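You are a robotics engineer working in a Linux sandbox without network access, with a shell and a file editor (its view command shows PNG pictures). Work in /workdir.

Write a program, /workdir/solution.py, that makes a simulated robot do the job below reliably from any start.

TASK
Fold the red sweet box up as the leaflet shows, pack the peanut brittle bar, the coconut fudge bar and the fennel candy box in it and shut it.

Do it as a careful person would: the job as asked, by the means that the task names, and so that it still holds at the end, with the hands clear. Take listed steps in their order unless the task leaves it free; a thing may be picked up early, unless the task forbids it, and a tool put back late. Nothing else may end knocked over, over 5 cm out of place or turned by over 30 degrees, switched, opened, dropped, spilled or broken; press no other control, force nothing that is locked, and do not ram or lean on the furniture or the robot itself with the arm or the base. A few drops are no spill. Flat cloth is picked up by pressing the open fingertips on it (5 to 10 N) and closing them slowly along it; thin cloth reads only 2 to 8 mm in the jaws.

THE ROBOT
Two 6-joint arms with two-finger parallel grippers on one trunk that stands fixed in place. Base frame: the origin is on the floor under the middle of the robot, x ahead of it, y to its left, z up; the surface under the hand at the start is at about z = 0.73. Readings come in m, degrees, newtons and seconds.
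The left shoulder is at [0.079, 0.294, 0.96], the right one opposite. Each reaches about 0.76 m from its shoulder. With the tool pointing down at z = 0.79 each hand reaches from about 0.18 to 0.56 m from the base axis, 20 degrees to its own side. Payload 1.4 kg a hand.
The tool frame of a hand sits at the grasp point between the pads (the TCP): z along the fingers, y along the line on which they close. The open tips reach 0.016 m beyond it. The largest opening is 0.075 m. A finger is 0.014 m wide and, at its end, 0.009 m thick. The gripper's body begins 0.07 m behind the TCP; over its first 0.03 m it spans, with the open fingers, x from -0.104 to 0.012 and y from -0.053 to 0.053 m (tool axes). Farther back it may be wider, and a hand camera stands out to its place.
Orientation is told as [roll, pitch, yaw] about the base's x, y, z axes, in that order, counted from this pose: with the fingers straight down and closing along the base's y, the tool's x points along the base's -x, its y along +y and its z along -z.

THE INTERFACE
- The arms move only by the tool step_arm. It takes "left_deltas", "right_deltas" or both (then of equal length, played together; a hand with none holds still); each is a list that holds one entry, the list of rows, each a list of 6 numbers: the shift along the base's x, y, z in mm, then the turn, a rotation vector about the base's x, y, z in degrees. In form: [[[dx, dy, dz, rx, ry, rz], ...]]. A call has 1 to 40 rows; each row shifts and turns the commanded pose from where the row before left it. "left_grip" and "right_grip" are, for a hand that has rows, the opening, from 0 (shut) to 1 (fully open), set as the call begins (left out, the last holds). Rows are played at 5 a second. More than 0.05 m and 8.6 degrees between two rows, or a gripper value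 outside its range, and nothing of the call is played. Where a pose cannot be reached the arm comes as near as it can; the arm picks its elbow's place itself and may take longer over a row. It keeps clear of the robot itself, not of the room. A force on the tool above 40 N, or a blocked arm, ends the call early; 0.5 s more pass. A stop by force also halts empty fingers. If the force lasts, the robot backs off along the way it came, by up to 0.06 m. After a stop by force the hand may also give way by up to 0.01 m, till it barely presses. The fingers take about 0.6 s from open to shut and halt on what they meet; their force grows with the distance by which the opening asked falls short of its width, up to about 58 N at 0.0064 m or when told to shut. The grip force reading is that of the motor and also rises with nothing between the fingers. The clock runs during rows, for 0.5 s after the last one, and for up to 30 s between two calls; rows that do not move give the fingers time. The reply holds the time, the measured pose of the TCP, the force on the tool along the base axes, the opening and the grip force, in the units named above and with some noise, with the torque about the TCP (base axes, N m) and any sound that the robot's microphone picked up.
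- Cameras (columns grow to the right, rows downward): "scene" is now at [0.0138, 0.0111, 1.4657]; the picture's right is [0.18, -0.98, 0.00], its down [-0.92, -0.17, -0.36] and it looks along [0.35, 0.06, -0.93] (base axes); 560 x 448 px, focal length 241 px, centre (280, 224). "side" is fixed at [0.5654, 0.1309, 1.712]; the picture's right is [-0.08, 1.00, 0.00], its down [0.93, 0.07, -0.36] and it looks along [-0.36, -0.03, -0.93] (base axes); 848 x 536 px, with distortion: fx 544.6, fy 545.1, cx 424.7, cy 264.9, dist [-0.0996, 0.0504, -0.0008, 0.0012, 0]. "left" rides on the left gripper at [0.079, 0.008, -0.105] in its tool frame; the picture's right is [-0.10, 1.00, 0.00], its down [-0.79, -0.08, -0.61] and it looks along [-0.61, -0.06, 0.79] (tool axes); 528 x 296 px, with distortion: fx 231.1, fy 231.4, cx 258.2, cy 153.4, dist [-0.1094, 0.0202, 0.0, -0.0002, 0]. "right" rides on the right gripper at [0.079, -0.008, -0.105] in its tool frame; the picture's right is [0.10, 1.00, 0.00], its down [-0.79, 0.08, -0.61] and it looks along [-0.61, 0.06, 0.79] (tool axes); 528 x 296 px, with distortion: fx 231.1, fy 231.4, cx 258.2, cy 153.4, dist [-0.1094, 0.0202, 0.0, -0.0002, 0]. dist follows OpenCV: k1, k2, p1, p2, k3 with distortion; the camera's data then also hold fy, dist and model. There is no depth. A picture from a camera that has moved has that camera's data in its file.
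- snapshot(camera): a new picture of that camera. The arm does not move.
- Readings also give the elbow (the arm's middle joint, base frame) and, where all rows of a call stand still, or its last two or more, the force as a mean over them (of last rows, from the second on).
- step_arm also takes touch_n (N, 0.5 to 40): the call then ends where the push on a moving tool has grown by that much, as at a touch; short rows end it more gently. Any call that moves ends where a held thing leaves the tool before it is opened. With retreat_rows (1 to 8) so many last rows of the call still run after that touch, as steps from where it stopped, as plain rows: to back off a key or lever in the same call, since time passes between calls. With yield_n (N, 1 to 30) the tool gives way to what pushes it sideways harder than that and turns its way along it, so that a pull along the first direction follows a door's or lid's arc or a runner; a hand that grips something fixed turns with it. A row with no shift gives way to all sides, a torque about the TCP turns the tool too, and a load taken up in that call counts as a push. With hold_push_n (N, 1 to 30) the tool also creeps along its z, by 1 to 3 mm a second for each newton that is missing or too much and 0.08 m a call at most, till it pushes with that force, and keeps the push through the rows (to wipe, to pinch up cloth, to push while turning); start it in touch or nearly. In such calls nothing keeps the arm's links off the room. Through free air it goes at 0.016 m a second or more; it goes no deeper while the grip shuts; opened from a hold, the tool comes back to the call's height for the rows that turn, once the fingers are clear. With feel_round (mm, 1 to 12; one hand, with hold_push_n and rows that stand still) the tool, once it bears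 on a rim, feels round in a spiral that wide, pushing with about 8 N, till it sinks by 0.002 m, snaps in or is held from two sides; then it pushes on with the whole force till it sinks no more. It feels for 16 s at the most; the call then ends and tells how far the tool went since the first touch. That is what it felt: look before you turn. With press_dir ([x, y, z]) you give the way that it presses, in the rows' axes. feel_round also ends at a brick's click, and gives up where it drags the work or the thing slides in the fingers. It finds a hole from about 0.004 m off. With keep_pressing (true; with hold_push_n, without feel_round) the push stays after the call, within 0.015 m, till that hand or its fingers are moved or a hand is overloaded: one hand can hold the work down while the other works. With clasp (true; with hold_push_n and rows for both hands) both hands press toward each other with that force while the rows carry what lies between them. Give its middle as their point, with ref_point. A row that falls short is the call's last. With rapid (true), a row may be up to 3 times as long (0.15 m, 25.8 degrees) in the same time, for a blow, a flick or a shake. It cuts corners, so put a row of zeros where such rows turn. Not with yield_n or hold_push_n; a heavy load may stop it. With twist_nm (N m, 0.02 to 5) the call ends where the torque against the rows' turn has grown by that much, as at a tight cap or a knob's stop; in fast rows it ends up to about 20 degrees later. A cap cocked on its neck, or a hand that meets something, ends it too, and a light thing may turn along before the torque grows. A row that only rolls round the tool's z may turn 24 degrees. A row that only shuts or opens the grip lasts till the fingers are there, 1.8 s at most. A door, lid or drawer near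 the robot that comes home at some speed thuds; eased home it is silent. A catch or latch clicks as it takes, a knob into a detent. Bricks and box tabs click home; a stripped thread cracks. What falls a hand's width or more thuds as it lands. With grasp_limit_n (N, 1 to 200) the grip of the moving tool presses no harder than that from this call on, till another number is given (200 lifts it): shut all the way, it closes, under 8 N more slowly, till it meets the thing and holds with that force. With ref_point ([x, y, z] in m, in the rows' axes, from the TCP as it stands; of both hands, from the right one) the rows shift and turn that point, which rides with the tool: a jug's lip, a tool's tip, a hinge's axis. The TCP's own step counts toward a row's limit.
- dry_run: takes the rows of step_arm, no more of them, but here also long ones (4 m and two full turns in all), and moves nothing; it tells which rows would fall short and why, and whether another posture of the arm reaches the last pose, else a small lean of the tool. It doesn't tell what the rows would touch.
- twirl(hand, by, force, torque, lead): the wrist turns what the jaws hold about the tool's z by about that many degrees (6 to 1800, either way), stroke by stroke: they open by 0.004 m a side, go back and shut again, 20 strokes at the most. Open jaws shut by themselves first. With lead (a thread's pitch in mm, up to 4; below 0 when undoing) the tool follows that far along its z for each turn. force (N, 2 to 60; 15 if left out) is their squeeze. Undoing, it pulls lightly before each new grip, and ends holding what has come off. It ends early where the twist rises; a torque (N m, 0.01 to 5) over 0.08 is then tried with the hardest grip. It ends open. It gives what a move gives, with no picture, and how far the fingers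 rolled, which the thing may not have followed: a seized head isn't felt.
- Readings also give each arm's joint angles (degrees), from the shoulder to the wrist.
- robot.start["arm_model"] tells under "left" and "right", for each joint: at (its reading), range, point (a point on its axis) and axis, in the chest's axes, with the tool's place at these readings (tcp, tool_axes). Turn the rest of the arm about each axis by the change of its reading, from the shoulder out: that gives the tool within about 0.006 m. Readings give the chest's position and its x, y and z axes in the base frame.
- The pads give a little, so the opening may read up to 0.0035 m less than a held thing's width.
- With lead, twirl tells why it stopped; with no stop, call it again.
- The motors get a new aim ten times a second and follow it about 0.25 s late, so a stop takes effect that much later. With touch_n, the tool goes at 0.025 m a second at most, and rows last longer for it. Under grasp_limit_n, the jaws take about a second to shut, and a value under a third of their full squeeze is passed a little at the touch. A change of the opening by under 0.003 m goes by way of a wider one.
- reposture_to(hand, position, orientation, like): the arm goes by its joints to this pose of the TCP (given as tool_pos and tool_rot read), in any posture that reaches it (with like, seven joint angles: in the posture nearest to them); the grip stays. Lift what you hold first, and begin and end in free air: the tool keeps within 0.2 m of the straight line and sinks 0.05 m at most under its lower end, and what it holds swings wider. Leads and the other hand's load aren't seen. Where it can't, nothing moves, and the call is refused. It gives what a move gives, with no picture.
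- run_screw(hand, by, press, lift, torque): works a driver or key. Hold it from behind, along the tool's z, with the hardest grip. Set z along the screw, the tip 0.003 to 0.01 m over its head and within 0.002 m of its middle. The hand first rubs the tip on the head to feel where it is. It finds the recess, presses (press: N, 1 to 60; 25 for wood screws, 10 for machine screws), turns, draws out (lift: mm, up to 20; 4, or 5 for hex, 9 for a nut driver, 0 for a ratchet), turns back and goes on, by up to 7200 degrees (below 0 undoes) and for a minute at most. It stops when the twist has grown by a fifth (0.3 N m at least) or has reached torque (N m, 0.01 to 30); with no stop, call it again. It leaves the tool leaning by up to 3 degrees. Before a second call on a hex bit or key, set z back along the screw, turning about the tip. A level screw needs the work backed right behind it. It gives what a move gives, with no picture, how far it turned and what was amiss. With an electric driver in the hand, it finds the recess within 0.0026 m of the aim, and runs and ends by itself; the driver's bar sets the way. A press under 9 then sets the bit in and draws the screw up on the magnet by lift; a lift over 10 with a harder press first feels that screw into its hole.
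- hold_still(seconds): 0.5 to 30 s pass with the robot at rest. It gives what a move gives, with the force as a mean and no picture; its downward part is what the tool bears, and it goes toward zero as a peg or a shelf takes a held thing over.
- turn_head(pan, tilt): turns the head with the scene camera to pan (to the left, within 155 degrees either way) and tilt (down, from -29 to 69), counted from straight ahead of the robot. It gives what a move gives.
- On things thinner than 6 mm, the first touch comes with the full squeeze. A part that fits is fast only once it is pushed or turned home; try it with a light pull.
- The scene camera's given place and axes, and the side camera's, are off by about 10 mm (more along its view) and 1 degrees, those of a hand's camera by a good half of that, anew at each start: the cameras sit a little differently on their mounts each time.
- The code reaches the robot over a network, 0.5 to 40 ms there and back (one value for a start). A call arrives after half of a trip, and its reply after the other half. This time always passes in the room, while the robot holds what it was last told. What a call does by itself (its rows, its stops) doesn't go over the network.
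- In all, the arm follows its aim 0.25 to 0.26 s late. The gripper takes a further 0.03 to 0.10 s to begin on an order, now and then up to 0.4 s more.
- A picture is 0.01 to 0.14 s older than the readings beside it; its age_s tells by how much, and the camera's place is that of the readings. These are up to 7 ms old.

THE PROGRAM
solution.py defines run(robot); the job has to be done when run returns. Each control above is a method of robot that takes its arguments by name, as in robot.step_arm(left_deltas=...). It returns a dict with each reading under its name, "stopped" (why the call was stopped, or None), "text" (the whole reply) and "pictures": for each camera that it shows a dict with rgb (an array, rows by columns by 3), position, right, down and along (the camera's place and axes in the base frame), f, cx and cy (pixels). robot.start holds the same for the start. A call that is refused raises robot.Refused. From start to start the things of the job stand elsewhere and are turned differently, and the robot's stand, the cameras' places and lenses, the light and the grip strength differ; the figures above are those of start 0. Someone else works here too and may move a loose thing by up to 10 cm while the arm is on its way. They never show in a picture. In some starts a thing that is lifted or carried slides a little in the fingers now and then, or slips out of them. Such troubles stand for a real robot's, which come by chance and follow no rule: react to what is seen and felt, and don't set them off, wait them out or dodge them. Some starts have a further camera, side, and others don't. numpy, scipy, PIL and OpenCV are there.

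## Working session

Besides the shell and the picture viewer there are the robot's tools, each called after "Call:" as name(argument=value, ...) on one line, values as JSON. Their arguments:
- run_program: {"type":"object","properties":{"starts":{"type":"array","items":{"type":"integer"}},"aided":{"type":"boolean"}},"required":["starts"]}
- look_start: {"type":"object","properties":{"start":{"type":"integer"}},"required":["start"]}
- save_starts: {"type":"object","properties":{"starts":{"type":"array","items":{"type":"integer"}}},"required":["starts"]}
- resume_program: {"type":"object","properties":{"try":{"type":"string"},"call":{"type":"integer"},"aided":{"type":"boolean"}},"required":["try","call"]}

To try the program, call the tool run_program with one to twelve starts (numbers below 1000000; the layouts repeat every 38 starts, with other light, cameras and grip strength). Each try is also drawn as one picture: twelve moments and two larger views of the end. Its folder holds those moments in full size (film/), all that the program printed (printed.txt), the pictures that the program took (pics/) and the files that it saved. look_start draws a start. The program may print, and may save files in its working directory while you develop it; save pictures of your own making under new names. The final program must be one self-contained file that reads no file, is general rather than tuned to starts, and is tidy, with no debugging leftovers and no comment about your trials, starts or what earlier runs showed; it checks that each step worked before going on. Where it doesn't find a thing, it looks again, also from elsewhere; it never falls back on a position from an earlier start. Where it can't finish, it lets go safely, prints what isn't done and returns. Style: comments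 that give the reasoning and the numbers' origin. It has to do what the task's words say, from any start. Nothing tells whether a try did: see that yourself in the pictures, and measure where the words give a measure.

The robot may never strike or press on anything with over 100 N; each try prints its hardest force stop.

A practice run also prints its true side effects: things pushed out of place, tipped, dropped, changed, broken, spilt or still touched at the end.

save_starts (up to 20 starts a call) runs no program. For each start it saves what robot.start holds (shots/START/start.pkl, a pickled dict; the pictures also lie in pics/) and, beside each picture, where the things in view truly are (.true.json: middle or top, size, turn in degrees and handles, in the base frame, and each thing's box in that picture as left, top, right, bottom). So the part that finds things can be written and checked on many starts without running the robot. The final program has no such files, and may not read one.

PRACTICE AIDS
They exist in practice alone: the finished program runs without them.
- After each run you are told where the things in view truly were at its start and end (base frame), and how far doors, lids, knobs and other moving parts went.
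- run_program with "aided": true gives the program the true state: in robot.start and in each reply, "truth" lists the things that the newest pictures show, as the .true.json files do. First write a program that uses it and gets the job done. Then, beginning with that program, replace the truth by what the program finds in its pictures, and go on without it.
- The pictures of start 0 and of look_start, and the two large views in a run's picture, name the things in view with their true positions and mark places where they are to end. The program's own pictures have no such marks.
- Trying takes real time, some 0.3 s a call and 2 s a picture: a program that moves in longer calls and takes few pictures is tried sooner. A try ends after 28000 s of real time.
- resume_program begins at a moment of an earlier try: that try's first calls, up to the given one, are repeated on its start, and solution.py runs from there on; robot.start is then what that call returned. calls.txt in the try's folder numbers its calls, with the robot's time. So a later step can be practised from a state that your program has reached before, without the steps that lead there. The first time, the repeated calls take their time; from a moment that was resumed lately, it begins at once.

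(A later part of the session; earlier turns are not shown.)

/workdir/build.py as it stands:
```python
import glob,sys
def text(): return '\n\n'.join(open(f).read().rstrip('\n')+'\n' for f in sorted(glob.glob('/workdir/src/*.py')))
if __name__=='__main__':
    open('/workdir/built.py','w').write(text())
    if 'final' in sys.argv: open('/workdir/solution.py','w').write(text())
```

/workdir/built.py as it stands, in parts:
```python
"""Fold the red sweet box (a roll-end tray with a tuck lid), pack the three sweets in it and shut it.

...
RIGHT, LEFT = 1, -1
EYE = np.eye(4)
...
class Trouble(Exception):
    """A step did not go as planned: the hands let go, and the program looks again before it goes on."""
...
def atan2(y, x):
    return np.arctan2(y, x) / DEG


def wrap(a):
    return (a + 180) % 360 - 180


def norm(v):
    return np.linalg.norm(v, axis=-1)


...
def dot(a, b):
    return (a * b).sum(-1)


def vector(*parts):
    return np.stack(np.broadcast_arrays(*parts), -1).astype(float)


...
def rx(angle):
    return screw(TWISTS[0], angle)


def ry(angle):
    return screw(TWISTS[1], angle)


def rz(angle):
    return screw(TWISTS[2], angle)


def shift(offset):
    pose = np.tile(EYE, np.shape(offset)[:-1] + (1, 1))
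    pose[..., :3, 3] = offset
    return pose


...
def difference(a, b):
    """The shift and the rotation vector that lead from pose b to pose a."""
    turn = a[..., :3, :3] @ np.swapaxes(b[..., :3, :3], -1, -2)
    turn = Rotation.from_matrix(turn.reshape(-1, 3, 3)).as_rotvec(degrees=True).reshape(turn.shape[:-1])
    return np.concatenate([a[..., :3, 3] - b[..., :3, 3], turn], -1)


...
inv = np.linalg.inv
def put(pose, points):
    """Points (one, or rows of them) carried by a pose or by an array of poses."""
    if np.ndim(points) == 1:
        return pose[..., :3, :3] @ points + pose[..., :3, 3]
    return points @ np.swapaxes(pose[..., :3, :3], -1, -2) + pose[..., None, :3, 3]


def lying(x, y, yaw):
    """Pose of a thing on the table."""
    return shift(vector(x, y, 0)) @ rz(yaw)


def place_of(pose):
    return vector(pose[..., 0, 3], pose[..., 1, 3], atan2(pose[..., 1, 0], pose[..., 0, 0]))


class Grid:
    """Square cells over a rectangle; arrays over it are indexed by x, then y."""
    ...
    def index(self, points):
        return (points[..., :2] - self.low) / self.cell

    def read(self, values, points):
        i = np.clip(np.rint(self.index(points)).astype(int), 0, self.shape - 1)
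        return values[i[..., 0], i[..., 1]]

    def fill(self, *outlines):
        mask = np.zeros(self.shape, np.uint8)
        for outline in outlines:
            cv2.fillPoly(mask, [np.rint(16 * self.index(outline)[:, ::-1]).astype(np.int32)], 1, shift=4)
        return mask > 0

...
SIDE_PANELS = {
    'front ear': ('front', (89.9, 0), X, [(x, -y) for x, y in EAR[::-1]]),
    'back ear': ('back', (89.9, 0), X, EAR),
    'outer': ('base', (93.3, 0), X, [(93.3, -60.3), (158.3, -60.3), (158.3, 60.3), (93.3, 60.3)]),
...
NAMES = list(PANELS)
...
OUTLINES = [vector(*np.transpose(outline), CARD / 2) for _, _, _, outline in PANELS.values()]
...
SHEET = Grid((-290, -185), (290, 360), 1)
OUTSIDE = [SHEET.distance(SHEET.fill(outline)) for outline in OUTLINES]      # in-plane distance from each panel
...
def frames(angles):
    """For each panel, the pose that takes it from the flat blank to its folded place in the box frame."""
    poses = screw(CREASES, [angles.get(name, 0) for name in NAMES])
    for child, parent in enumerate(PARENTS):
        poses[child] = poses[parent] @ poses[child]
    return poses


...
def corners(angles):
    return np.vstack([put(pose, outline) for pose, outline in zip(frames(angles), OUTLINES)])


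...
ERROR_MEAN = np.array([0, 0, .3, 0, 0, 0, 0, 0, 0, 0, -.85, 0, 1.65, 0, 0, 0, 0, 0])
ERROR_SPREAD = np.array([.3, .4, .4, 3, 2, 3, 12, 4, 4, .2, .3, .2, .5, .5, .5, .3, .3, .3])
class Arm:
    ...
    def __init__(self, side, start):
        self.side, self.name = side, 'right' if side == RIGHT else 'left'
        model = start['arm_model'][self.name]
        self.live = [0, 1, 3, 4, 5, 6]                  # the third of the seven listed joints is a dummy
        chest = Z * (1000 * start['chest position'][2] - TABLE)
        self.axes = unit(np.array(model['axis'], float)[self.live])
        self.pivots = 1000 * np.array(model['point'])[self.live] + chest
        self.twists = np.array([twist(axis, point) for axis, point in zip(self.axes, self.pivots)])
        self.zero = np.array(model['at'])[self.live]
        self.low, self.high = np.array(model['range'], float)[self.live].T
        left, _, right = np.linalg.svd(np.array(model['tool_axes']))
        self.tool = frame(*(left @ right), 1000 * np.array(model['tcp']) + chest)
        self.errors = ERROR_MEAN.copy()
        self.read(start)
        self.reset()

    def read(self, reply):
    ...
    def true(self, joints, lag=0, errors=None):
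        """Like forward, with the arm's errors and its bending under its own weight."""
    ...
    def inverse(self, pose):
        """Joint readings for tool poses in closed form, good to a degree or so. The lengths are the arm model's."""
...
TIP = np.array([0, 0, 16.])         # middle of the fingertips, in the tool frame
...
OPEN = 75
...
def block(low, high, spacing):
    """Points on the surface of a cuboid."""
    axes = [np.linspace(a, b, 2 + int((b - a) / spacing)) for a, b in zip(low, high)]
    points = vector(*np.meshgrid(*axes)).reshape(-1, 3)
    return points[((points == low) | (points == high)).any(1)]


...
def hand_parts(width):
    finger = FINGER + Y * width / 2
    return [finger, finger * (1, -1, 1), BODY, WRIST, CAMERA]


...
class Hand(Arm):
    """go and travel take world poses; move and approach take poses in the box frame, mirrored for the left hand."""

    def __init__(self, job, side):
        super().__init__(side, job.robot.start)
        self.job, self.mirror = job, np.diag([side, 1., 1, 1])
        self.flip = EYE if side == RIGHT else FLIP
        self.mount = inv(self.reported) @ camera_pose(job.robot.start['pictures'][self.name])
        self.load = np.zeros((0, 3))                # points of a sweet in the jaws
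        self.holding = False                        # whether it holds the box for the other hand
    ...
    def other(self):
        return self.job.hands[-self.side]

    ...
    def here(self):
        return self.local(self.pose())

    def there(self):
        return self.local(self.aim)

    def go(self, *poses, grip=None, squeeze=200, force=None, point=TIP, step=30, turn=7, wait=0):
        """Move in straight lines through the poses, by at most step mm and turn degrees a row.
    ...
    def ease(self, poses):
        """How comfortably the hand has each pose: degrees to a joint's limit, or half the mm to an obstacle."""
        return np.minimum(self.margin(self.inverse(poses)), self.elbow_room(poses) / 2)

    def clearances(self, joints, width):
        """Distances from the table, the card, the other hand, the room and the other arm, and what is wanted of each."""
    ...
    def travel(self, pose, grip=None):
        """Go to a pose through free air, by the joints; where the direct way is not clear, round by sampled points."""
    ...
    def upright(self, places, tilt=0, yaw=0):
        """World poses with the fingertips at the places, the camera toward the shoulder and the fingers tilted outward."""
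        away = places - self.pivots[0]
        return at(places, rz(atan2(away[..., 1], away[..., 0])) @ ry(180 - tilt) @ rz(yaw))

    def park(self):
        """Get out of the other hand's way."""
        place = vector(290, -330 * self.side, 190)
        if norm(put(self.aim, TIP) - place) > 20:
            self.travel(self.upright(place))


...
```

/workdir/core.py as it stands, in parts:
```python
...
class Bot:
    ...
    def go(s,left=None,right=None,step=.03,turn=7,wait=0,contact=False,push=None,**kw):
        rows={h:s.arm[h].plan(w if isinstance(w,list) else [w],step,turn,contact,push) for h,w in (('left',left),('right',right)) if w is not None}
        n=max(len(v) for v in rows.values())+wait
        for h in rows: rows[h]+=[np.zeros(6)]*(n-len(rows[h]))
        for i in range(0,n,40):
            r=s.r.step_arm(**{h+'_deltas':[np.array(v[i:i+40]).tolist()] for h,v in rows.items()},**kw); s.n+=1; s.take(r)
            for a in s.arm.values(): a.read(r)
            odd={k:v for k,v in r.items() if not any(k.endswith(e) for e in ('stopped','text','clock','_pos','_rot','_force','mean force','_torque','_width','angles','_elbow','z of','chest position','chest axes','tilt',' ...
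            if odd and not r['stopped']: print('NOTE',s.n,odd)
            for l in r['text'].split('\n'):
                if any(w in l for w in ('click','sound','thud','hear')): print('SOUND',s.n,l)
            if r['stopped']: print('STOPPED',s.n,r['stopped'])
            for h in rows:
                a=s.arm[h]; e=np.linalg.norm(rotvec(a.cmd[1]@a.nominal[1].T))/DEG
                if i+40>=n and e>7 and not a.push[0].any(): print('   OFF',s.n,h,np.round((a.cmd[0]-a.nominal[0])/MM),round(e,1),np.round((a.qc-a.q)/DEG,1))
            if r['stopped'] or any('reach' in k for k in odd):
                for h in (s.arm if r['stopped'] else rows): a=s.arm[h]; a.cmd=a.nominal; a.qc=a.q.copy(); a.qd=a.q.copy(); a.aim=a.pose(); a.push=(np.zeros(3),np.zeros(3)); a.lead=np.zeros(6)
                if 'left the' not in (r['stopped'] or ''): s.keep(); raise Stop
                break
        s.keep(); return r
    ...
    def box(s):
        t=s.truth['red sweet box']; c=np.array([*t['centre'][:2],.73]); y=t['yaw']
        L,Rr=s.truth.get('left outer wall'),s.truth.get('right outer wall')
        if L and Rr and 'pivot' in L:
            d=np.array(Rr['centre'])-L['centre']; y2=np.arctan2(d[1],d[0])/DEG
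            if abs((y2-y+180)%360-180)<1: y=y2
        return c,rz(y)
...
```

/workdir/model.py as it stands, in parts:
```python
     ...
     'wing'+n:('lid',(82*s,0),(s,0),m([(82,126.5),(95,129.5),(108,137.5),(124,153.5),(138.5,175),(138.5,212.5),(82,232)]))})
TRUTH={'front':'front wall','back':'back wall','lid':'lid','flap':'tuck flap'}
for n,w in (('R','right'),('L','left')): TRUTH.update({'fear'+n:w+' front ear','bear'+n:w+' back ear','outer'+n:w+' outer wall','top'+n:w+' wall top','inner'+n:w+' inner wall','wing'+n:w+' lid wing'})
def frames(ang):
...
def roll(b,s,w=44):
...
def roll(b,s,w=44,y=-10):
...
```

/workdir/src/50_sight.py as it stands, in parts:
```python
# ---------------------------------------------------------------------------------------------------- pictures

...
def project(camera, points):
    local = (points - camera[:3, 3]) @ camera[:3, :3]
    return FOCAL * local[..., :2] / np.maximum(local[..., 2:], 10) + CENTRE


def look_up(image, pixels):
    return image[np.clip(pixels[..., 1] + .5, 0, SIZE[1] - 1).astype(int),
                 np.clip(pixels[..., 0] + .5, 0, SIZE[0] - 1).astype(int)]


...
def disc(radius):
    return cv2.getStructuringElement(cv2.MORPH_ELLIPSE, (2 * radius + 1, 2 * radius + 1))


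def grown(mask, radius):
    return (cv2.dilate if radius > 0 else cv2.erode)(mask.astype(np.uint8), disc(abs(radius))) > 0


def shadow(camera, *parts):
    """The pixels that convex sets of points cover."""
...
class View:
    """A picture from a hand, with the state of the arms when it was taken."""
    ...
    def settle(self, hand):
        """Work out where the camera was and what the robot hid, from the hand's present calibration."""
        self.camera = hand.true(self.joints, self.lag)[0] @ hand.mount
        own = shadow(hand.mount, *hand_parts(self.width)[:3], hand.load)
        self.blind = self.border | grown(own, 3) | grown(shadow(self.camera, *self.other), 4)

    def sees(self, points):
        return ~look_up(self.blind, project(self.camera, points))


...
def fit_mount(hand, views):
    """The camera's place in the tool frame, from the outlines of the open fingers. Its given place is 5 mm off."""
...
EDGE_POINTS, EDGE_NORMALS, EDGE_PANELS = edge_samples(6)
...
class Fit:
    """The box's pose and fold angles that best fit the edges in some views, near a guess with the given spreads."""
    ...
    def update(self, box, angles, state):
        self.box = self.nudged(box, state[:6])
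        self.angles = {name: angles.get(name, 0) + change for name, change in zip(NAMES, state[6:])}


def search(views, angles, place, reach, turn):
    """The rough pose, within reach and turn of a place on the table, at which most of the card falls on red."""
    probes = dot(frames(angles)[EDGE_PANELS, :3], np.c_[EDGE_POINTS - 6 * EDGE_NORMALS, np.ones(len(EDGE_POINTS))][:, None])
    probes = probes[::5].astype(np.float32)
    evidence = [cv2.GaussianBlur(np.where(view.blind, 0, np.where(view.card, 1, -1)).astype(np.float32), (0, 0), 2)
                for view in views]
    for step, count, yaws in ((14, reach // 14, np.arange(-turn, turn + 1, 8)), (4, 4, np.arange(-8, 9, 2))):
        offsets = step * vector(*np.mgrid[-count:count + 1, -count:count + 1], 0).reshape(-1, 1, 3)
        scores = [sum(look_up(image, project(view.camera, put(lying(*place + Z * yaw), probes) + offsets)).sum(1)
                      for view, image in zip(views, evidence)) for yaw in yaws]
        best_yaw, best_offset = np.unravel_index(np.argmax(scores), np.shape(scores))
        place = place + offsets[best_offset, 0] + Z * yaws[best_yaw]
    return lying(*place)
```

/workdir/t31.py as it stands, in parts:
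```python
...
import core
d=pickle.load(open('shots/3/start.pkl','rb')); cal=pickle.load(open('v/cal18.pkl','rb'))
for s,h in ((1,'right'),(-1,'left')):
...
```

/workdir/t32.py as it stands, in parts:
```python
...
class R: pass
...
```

View /workdir/v/a.png

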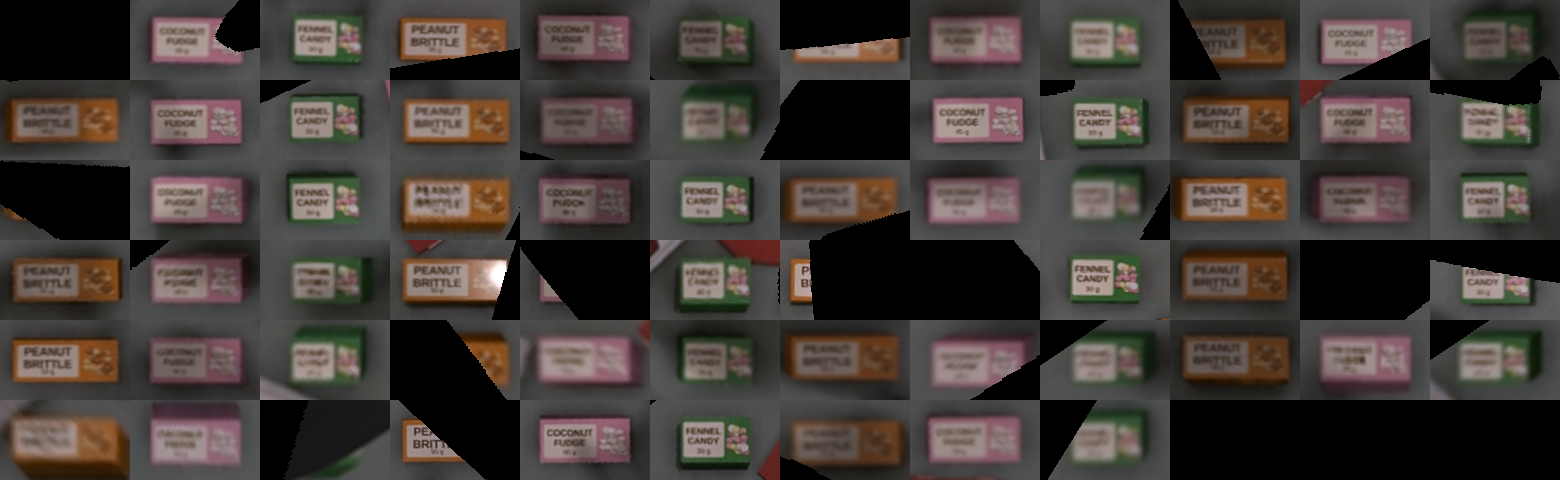

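```bash
cd /workdir; python3 - <<'E'
import re
s=open('src/50_sight.py').read()
i=s.index('def search(')
s=s[:i]+'''def search(layers, place, reach, turn, step):
    """Rough poses, within reach and turn of a place on the table, with their scores; the best first.

    A layer is a view, an image that scores its pixels, and points of the thing at which that image is read.
    """
    def scan(centre, step, count, yaws):
        offsets = step * vector(*np.mgrid[-count:count + 1, -count:count + 1], 0).reshape(-1, 3)
        for yaw in yaws:
            pose = lying(*centre + Z * yaw)
            scores = sum(look_up(image, project(view.camera, put(pose, points) + offsets[:, None])).mean(1)
                         for view, image, points in layers)
            yield scores.max(), *(centre + offsets[scores.argmax()] + Z * yaw)

    rough = np.array(list(scan(place, step, int(reach / step), np.arange(-turn, turn + 1, 8))))
    peaks = rough[(rough[:, 0] >= np.roll(rough[:, 0], 1)) & (rough[:, 0] >= np.roll(rough[:, 0], -1))]
    fine = [max(scan(peak[1:], step / 4, 5, np.arange(-8, 9, 2))) for peak in peaks[np.argsort(-peaks[:, 0])[:4]]]
    return [(score, lying(*place)) for score, *place in sorted(fine, reverse=True)]


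def search_box(views, angles, place, reach, turn):
    """Rough poses at which most of the card falls on red."""
    poses = frames(angles)[EDGE_PANELS]
    probes = (dot(poses[:, :3, :3], (EDGE_POINTS - 6 * EDGE_NORMALS)[:, None]) + poses[:, :3, 3])[::5]
    layers = [(view, cv2.GaussianBlur(np.where(view.card, 1., -1) * ~view.blind, (0, 0), 2), probes) for view in views]
    return [pose for _, pose in search(layers, place, reach, turn, 14)]


# ---------------------------------------------------------------------------------------------------- table and sweets

FLOOR = Grid((-100, -800), (1000, 800), 4)
# Colours are log(red / green) and log(blue / green), less the table's: that takes out shadows and colour casts.
LABEL = (.17, 0)
SWEETS = {'peanut brittle bar': ((105, 42, 16), (.6, -.75)),        # size and wrapper colour, the longest first
          'coconut fudge bar': ((90, 44, 17), (.4, .22)),
          'fennel candy box': ((70, 46, 18), (-.6, -.4))}


def colours(view, blur=3):
    logs = np.log(cv2.blur(view.rgb.astype(np.float32), (blur, blur)) + 2)
    return logs[..., [0, 2]] - logs[..., 1:2]


def likeness(image, colour, tolerance):
    return np.exp(-(norm(image - colour) / tolerance) ** 2).astype(np.float32)


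def on_floor(views, images, height=0):
    """The mean of the images over the views that see each cell of the table."""
    total, count = 0, 1e-3
    for view, image in zip(views, images):
        pixels = project(view.camera, FLOOR.points + Z * height)
        seen = ~look_up(view.blind, pixels) & (norm(FLOOR.points - view.camera[:3, 3]) < 700)
        total, count = total + seen * look_up(image, pixels), count + seen
    return total / count


def peaks_of(values, blur, count):
    """Places of the highest hills in a map of the table."""
    values = cv2.GaussianBlur(values, (0, 0), blur / FLOOR.cell)
    tops = (values == cv2.dilate(values, disc(5))) & (values > .3 * values.max())
    return FLOOR.points[tops][np.argsort(-values[tops])[:count]]


def footprint(name, margin=0):
    length, width, _ = SWEETS[name][0]
    return vector([-1, 1, 1, -1], [-1, -1, 1, 1], 0) * (length / 2 + margin, width / 2 + margin, 0)


def find_sweet(name, views, tints, base=0):
    """The pose of a sweet that lies base mm over the table, or None. It has a white label within a coloured border."""
    (length, width, height), colour = SWEETS[name]
    images = [colours(view) - tints[view.side] for view in views]
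    wrappers = [likeness(image, colour, .5 * norm(np.array(colour))) for image in images]
    spots = vector(*np.mgrid[-.6:.61:.05, -.66:.67:.11], 0).reshape(-1, 3)
    label = (np.abs(spots[:, 0] + .145) < .27) & (np.abs(spots[:, 1]) < .35)
    inside = np.abs(spots).max(1) < .5
    spots = spots * (length, width, 0) + Z * (base + height)
    best = (.4, None)                   # a true sweet scores over a half, brass or print well under
    for peak in peaks_of(on_floor(views, wrappers, base + height), 20, 3):
        around = peak + block((-45, -45, base), (45, 45, base + height), 30)
        usable = [i for i in np.argsort([norm(view.camera[:3, 3] - peak) for view in views])
                  if views[i].sees(around).mean() > .9][:3]
        layers = []
        for i in usable:
            layers += [(views[i], wrappers[i] / 2, spots[inside & ~label]), (views[i], -wrappers[i] / 4, spots[~inside]),
                       (views[i], likeness(images[i], LABEL, .15) / 2, spots[label])]
        if layers:
            score, pose = search(layers, peak, 36, 180, 6)[0]
            best = max(best, (score / len(usable), pose), key=lambda found: found[0])
    return best[1]


class Room:
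    """Where the table is, and how far it is from there to anything that stands on it or behind it."""

    def __init__(self):
        self.free = 450 - norm(FLOOR.points)            # until it has been seen: nothing tall stands this near
        self.table = self.free

    def survey(self, views, tints, outlines):
        """The outlines are those of the job's own things, which hide free table."""
        bare = [norm(colours(view, 5) - tints[view.side]) < .07 for view in views]
        known = FLOOR.fill(*outlines)
        table = grown(grown((on_floor(views, bare) > .3) | grown(known, 3), 1), -3)
        pieces = cv2.connectedComponents(table.astype(np.uint8))[1]
        table = grown(pieces == np.bincount(pieces[known & table]).argmax(), 2)
        # Between the robot and the table's near edge there is nothing to hit.
        behind_edge = np.any([FLOOR.read(table, FLOOR.points * share) for share in np.linspace(.2, 1, 60)], 0)
        self.table = -FLOOR.distance(table)
        self.free = -FLOOR.distance(table | (~behind_edge & (norm(FLOOR.points) < 450)))

    def clearance(self, points):
        """The leaflet leans back, so there is more room higher up."""
        shrink = 1 - .4 * points[..., 2] / np.maximum(norm(points[..., :2]), 200)
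        return FLOOR.read(self.free, points * shrink[..., None])
'''
open('src/50_sight.py','w').write(s)
E
cat >> src/40_hand.py <<'E'

    # ---- looking

    def snap(self):
        self.view = View(self, self.job.call('snapshot', camera=self.name)['pictures'][self.name])
        return self.view

    def lookouts(self, points, near, far):
        """Random poses with the camera aimed at the points, their joint angles, and the share of the points in view."""
        rng, count = self.job.rng, 4000
        turns = rz(rng.uniform(0, 360, count)) @ ry(180 - 60 * np.sqrt(rng.random(count))) @ rz(rng.uniform(0, 360, count))
        # The aim lies above the picture's middle, clear of the fingers.
        aims = self.mount @ rx(rng.uniform(0, 22, count)) @ shift(np.outer(rng.uniform(near, far, count), Z))
        poses = shift((points.min(0) + points.max(0)) / 2 - (turns @ aims)[:, :3, 3]) @ turns
        poses = poses[self.ease(poses) > 8]
        joints = self.inverse(poses)
        found, wanted = self.clearances(joints, OPEN)
        poses, joints = (values[(found > wanted + 5).all(1)] for values in (poses, joints))
        hidden = self.view.border | shadow(self.mount, *hand_parts(OPEN)[:3])
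        return poses, joints, 1 - look_up(hidden, project(EYE, put(inv(poses @ self.mount), points))).mean(-1)
E
cat > src/60_job.py <<'E'
# ---------------------------------------------------------------------------------------------------- knowing the scene

class Job:
    def __init__(self, robot):
        self.robot, self.rng = robot, np.random.default_rng(1)
        self.hands = {side: Hand(self, side) for side in (RIGHT, LEFT)}
        self.room, self.tints, self.sweets = Room(), {}, {}
        self.box, self.angles = None, dict.fromkeys(NAMES, 0.)

    def call(self, control, **arguments):
        try:
            reply = getattr(self.robot, control)(**arguments)
        except self.robot.Refused as refusal:
            raise Trouble(f'{control} was refused: {refusal}')
        for hand in self.hands.values():
            hand.read(reply)
        return reply

    def card_distance(self, points):
        distance = np.full(points.shape[:-1], 60.)
        if self.box is not None:
            local, extent = put(inv(self.box), points), corners(self.angles)
            near = ((local > extent.min(0) - 40) & (local < extent.max(0) + 40)).all(-1)
            distance[near] = np.minimum(card_distance(local[near], self.angles), 60)
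        return distance

    def survey(self):
        """Look over the table, calibrate both arms on the flat blank, and map the free table and the sweets."""
        self.box, views = None, []
        for hand in self.hands.values():
            hand.go(grip=OPEN, wait=3)
            views.append(hand.snap())
        for hand in self.hands.values():
            for x, y, tilt in ((370, 220, 25), (290, 190, 0), (225, 300, -8), (270, 440, 12)):
                hand.travel(hand.upright(vector(x, -hand.side * y, 225), tilt))
                views.append(hand.snap())
            own = [view for view in views if view.side == hand.side]
            hand.mount = fit_mount(hand, own)
            for view in own:
                view.settle(hand)
        self.box = self.find_blank(views)
        sightings = [sighting for view in views for sighting in self.sight_blank(view)]
        for hand in self.hands.values():
            self.calibrate(sightings)
            hand.other.park()
            for pose in self.spread_lookouts(hand, [view.joints for view, *_ in sightings if view.side == hand.side]):
                hand.travel(pose)
                views.append(hand.snap())
                sightings += self.sight_blank(views[-1])
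        self.calibrate(sightings, check=True)
        for view in views:
            view.settle(self.hands[view.side])
        ring = put(self.box, SHEET.points[np.abs(np.min(OUTSIDE, 0) - 20) < 1])
        for side in self.hands:
            self.tints[side] = np.median(np.vstack([look_up(colours(view), project(view.camera, ring[view.sees(ring)]))
                                                    for view in views if view.side == side]), 0)
        self.sweets = {name: find_sweet(name, views, self.tints) for name in SWEETS}
        outlines = [put(self.box, outline) for outline in OUTLINES]
        outlines += [put(pose, footprint(name)) for name, pose in self.sweets.items() if pose is not None]
        self.room.survey(views, self.tints, outlines)

    @staticmethod
    def fit_blank(view, guesses):
        """The flat blank as an arm sees it before calibration, when it may be 40 mm and 6 degrees off."""
        fits = [Fit([view], guess, {}, (40, 40, 25, 5, 5, 8), slack=(0, 0), reaches=(22, 16, 10, 6, 4, 2.5, 2))
                for guess in guesses]
        return [fit for fit in fits if fit.share > .75 and fit.matched > 70]

    def find_blank(self, views):
        reds = on_floor(views, [view.card for view in views])
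        for peak in peaks_of(reds, 80, 2):
            around = peak + block((-150, -150, 0), (150, 150, 1), 30)
            for view in sorted(views, key=lambda view: -view.sees(around).sum())[:4]:
                fits = self.fit_blank(view, search_box([view], {}, peak, 130, 180))
                if fits:
                    return lying(*place_of(max(fits, key=lambda fit: fit.matched).box))
        raise Trouble('the flat blank is not to be seen')

    def sight_blank(self, view):
        """The blank's pose in the camera's frame and the weight that it deserves, if the view shows it well."""
        fits = (self.fit_blank(view, [self.box])
                or self.fit_blank(view, search_box([view], {}, place_of(self.box), 90, 16)[:1]))
        floor = np.diag(np.repeat([.6, .12], 3) ** 2)       # what the arm model leaves unexplained
        return [(view, inv(view.camera) @ fit.box, inv(np.linalg.cholesky(fit.covariance[:6, :6] + floor)))
                for fit in fits]

    def spread_lookouts(self, hand, visited):
        """Lookouts on the blank with the joints as far apart as can be, in the order of a short round."""
        poses, joints, shares = hand.lookouts(put(self.box, EDGE_POINTS[::6]), 270, 420)
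        if len(poses) < 20:
            raise Trouble(f'the {hand.name} hand cannot get a look at the blank')
        chosen = []
        for _ in range(8):
            novelty = norm(joints[:, None] - np.vstack([hand.joints, *visited, *joints[chosen]])).min(1)
            chosen.append((novelty * np.minimum(shares, .7) ** 4).argmax())
        last = hand.joints
        while chosen:
            nearest = chosen.pop(np.abs(joints[chosen] - last).max(1).argmin())
            last = joints[nearest]
            yield poses[nearest]

    def calibrate(self, sightings, check=False):
        """Find the errors of both arms, and the blank's place, that make all sightings of the blank agree."""
        groups = {side: [np.array(column) for column in zip(*[(view.joints, view.lag, seen, weight)
                                                              for view, seen, weight in sightings if view.side == side])]
                  for side in self.hands}

        def misses(state):
            for (side, hand), errors in zip(self.hands.items(), state[:36].reshape(2, 18)):
                if groups[side]:
                    joints, lags, seen, weights = groups[side]
                    blank = hand.true(joints, lags, ERROR_MEAN + ERROR_SPREAD * errors)[0] @ hand.mount @ seen
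                    yield dot(weights, difference(blank, lying(*state[36:]))[:, None])

        state = least_squares(lambda state: np.r_[np.vstack([*misses(state)]).ravel(), state[:36]],
                              np.r_[np.zeros(36), place_of(self.box)], loss='soft_l1', f_scale=2, max_nfev=20).x
        agreeing = [(norm(miss) < 6).sum() for miss in misses(state)]
        if check and (len(agreeing) < 2 or min(agreeing) < 6 or sum(agreeing) < .8 * len(sightings)):
            raise Trouble('the sightings of the blank disagree')
        self.box = lying(*state[36:])
        for hand, errors in zip(self.hands.values(), state[:36].reshape(2, 18)):
            hand.errors = ERROR_MEAN + ERROR_SPREAD * errors
            hand.aim = hand.true(hand.planned, -hand.lead)[0]
E
cat > dev.py <<'E'
"""Development hooks: logging, truth, pickled state."""
import sys,os,pickle,time,traceback,json,glob
sys.path.insert(0,'/workdir')
import built as B
from built import *
np.set_printoptions(precision=1,suppress=True,linewidth=220)
TRUTH={'front':'front wall','back':'back wall','lid':'lid','flap':'tuck flap'}
for n,w in (('','right'),('left ','left')): TRUTH.update({n+'front ear':w+' front ear',n+'back ear':w+' back ear',n+'outer':w+' outer wall',n+'top':w+' wall top',n+'inner':w+' inner wall',n+'wing':w+' lid wing'})
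class D: n=0; truth={}; clock=0; log=None; shown={}; verbose=True
def log(*a):
    if D.log is None: D.log=open('log.txt','a')
    print(D.n,f'{D.clock:.0f}s',*a,file=D.log,flush=True)
def take(r):
    for t in r.get('truth') or []: D.truth[t['name'].replace('red sweet box ','')]=t
    D.clock=r.get('clock',D.clock)
def true_box(T=None):
    T=T or D.truth; t=T['red sweet box']; y=t['yaw']; L,R=T.get('left outer wall'),T.get('right outer wall')
    if L and R:
        d=np.array(R['centre'])-L['centre']; y2=atan2(d[1],d[0])
        if abs(wrap(y2-y))<.7: y=y2
    return lying(t['centre'][0]*1000,t['centre'][1]*1000,y)
def true_angles(T=None): T=T or D.truth; return {k:T[n]['now'] for k,n in TRUTH.items() if n in T}
def true_sweet(n,T=None): t=(T or D.truth)[n]; return lying(t['centre'][0]*1000,t['centre'][1]*1000,t['yaw'])
def state(job):
    return dict(job={k:v for k,v in job.__dict__.items() if k not in ('robot','hands')},hands={s:{k:v for k,v in h.__dict__.items() if k!='job'} for s,h in job.hands.items()},n=D.n,truth=dict(D.truth))
def save(job,tag=''):
    os.makedirs('st',exist_ok=True); pickle.dump(state(job),open(f'st/{D.n:04d}{tag}.pkl','wb'))
def load(path,robot=None):
    S=pickle.load(open(path,'rb')); job=Job.__new__(Job); job.__dict__.update(S['job']); job.robot=robot; job.hands={}
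    for s,d in S['hands'].items(): h=Hand.__new__(Hand); h.__dict__.update(d); h.job=job; job.hands[s]=h
    D.n=S['n']; D.truth=S['truth']
    if robot:
        take(robot.start)
        for h in job.hands.values(): h.read(robot.start)
    return job
def _slim(self):
    d={k:v for k,v in self.__dict__.items() if k not in ('redness','card','rgb')}; d['png']=cv2.imencode('.png',self.rgb)[1]; return d
def _fat(self,d):
    self.__dict__.update(d); self.rgb=cv2.imdecode(d['png'],1); del self.png; r,g,_=np.moveaxis(self.rgb.astype(np.float32),-1,0); self.redness=r-1.1*g; self.card=cv2.blur(r-1.8*g,(3,3))>4
View.__getstate__=_slim; View.__setstate__=_fat
def hook(cls,name):
    def deco(f):
        old=getattr(cls,name); setattr(cls,name,lambda *a,**k:f(old,*a,**k)); return f
    return deco
@hook(Job,'call')
def _(old,job,control,**k):
    r=old(job,control,**k); D.n+=1; take(r)
    odd={k:v for k,v in r.items() if not any(k.endswith(e) for e in ('stopped','text','clock','_pos','_rot','_force','mean force','_torque','_width','angles','_elbow','z of','chest position','chest axes','tilt','truth','pictures','so far'))}
    if odd or r.get('stopped'): log('NOTE',r.get('stopped') or '',odd)
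    return r
@hook(Hand,'snap')
def _(old,hand):
    v=old(hand); v.n=D.n; v.truth=dict(D.truth); os.makedirs('views',exist_ok=True); pickle.dump(v,open(f'views/{D.n:04d}.pkl','wb')); return v
def changes():
    now={k:round(v) for k,v in true_angles().items()}; ch={k:v for k,v in now.items() if abs(v-D.shown.get(k,0))>1}; D.shown={**D.shown,**ch}
    return ' '.join(f"{k.replace('left ','L').replace(' ','')}={v}" for k,v in ch.items())
@hook(Hand,'go')
def _(old,hand,*a,**k):
    f=sys._getframe(2)
    while f.f_code.co_name in ('move','go','_','<lambda>','approach'): f=f.f_back
    r=old(hand,*a,**k)
    if D.verbose:
        job=hand.job; s=f'{f.f_code.co_name}:{f.f_lineno} {hand.name[0]}'; pt=hand.point if hand.force.any() else TIP; e=put(hand.pose(),pt)-put(hand.aim,pt)
        if job.box is not None:
            M=(job.box@hand.mirror)[:3,:3].T; s+=f' {np.rint(put(hand.here(),put(hand.flip,pt))).astype(int)} err{np.rint(M@e).astype(int)}{np.rint(difference(hand.here(),hand.there())[3:]).astype(int)} F{M@hand.force}'
        s+=f' w{hand.width:.1f} {changes()}'
        if job.box is not None and 'red sweet box' in D.truth: d=place_of(inv(job.box)@true_box()); s+=f" | box{d} t{D.truth['red sweet box']['tilt']}"
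        log(s)
    return r
def main(f):
    def run(robot):
        take(robot.start); t0=time.time()
        try: f(robot)
        except Exception as e:
            log(traceback.format_exc()); print('EXC',D.n,repr(e),traceback.format_exc().split('\n')[-4].strip())
        print('calls',D.n,'clock',round(D.clock),'real',round(time.time()-t0),'cpu',round(time.process_time()))
    return run
E
python3 build.py; cat > solution.py <<'E'
import sys; sys.path.insert(0,'/workdir')
from dev import *
@main
def run(robot):
    job=Job(robot); job.survey(); save(job,'survey')
    print(place_of(inv(job.box)@true_box()),[None if p is None else place_of(inv(p)@true_sweet(n)) for n,p in job.sweets.items()])
E
cat > t34.py <<'E'
from t32 import *
d=pickle.load(open('shots/3/start.pkl','rb')); r=R(); r.start=d; j=Job(r)
for h in j.hands.values():
    for x,y,tilt in ((370, 220, 25), (290, 190, 0), (225, 300, -8), (270, 440, 12),(290,330,0)):
        p=h.upright(vector(x,-h.side*y,225),tilt); print(h.inverse(p),h.ease(p),h.clearances(h.inverse(p)[None],75)[0])
    h.view=View(h,d['pictures'][h.name]); j.box=lying(414,-85,-94); t=time.time(); P,Q,S=h.lookouts(put(j.box,EDGE_POINTS[::6]),270,420); print(len(P),np.percentile(S,[10,50,90]),time.time()-t)
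    for p in j.spread_lookouts(h,[]): print(h.inverse(p),p[:3,3])
E
python3 t34.py
```

```text
[ 14.47  -4.33 111.69  47.34  90.    -0.  ] 40.662589891305686 [[224.29  60.    60.   101.13 299.13]]
[ 25.56   5.86 100.13  73.71  90.    -0.  ] 14.287530323747475 [[226.64  60.    60.   128.41 250.06]]
[  0.    -5.92 113.86  79.76  90.    -0.  ] 8.242479509705078 [[226.18  60.    60.    78.25 381.48]]
[-33.69  -6.52 111.63  62.59  90.     0.  ] -5.405064484486076 [[224.97  60.    60.   -10.81 423.98]]
[ -7.43   0.87 105.42  73.41  90.     0.  ] 14.59434754262729 [[227.08  60.    60.    49.75 413.05]]
397 [0.63 0.73 0.85] 0.07178187370300293
[-11.46  11.08 140.23  19.46  38.51  12.04] [ 306.49 -211.36  126.91]
[ 37.15   1.43 143.05  -2.05 106.47 -10.01] [ 349.95 -148.65  117.88]
[ 15.27 -22.98 140.66  23.88  81.63 -80.4 ] [ 361.   -237.21  213.81]
[ 43.71  22.45  89.9   54.65 110.8  -99.66] [435.53 -78.78 227.62]
[  26.62    9.99  166.54  -54.42  100.02 -101.17] [ 394.39 -212.31  132.29]
[ 14.17   7.73 160.7  -37.03  66.08  81.74] [ 337.83 -119.29  119.53]
[ -0.42  10.64 115.21  36.45  42.81  90.95] [ 410.04 -150.66  245.77]
[ 58.5   14.82 113.19  38.02 128.78 102.85] [319.34 -12.14 158.53]
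[ 14.47  -4.33 111.69  47.34  90.    -0.  ] 40.662589891305686 [[224.29  60.    60.   101.13 146.36]]
[ 25.56   5.86 100.13  73.71  90.     0.  ] 14.287530323747475 [[226.62  60.    60.   128.49  98.87]]
[ -0.    -5.92 113.86  79.76  90.     0.  ] 8.242479509705078 [[226.15  60.    60.    78.29 232.07]]
[-33.69  -6.52 111.63  62.59  90.     0.  ] -5.405064484486076 [[224.97  60.    60.   -10.81 332.56]]
[ -7.43   0.87 105.42  73.41  90.     0.  ] 14.59434754262729 [[227.06  60.    60.    49.75 263.28]]
67 [0.71 0.84 0.91] 0.08563613891601562
[  9.24  25.09 105.03  39.63  45.45  -0.4 ] [384.16 129.32 158.28]
[ 13.55   9.67 145.15 -15.39  53.23 -10.78] [355.13 133.27 103.21]
[ 48.08  -0.04 155.91 -27.61 105.08 -51.  ] [339.19 103.25 131.65]
[  35.63   16.79  152.88  -48.17   84.48 -102.86] [409.    82.68 131.7 ]
[ 31.24   7.77 111.48  28.69  82.56 -62.99] [419.41 102.3  204.8 ]
[ 22.34  35.11 118.82  -9.79  45.37  62.35] [385.84   9.8  105.11]
[ 28.56   4.81 153.71 -33.47  61.05 105.06] [315.99  26.7  180.3 ]
[20.98 34.5  84.07 41.62 48.06 98.18] [452.37  -4.17 224.82]
```

```bash
cd /workdir; sed -i 's/(270, 440, 12)/(250, 410, 12)/' src/60_job.py; python3 build.py
```

```text
(no output)
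```

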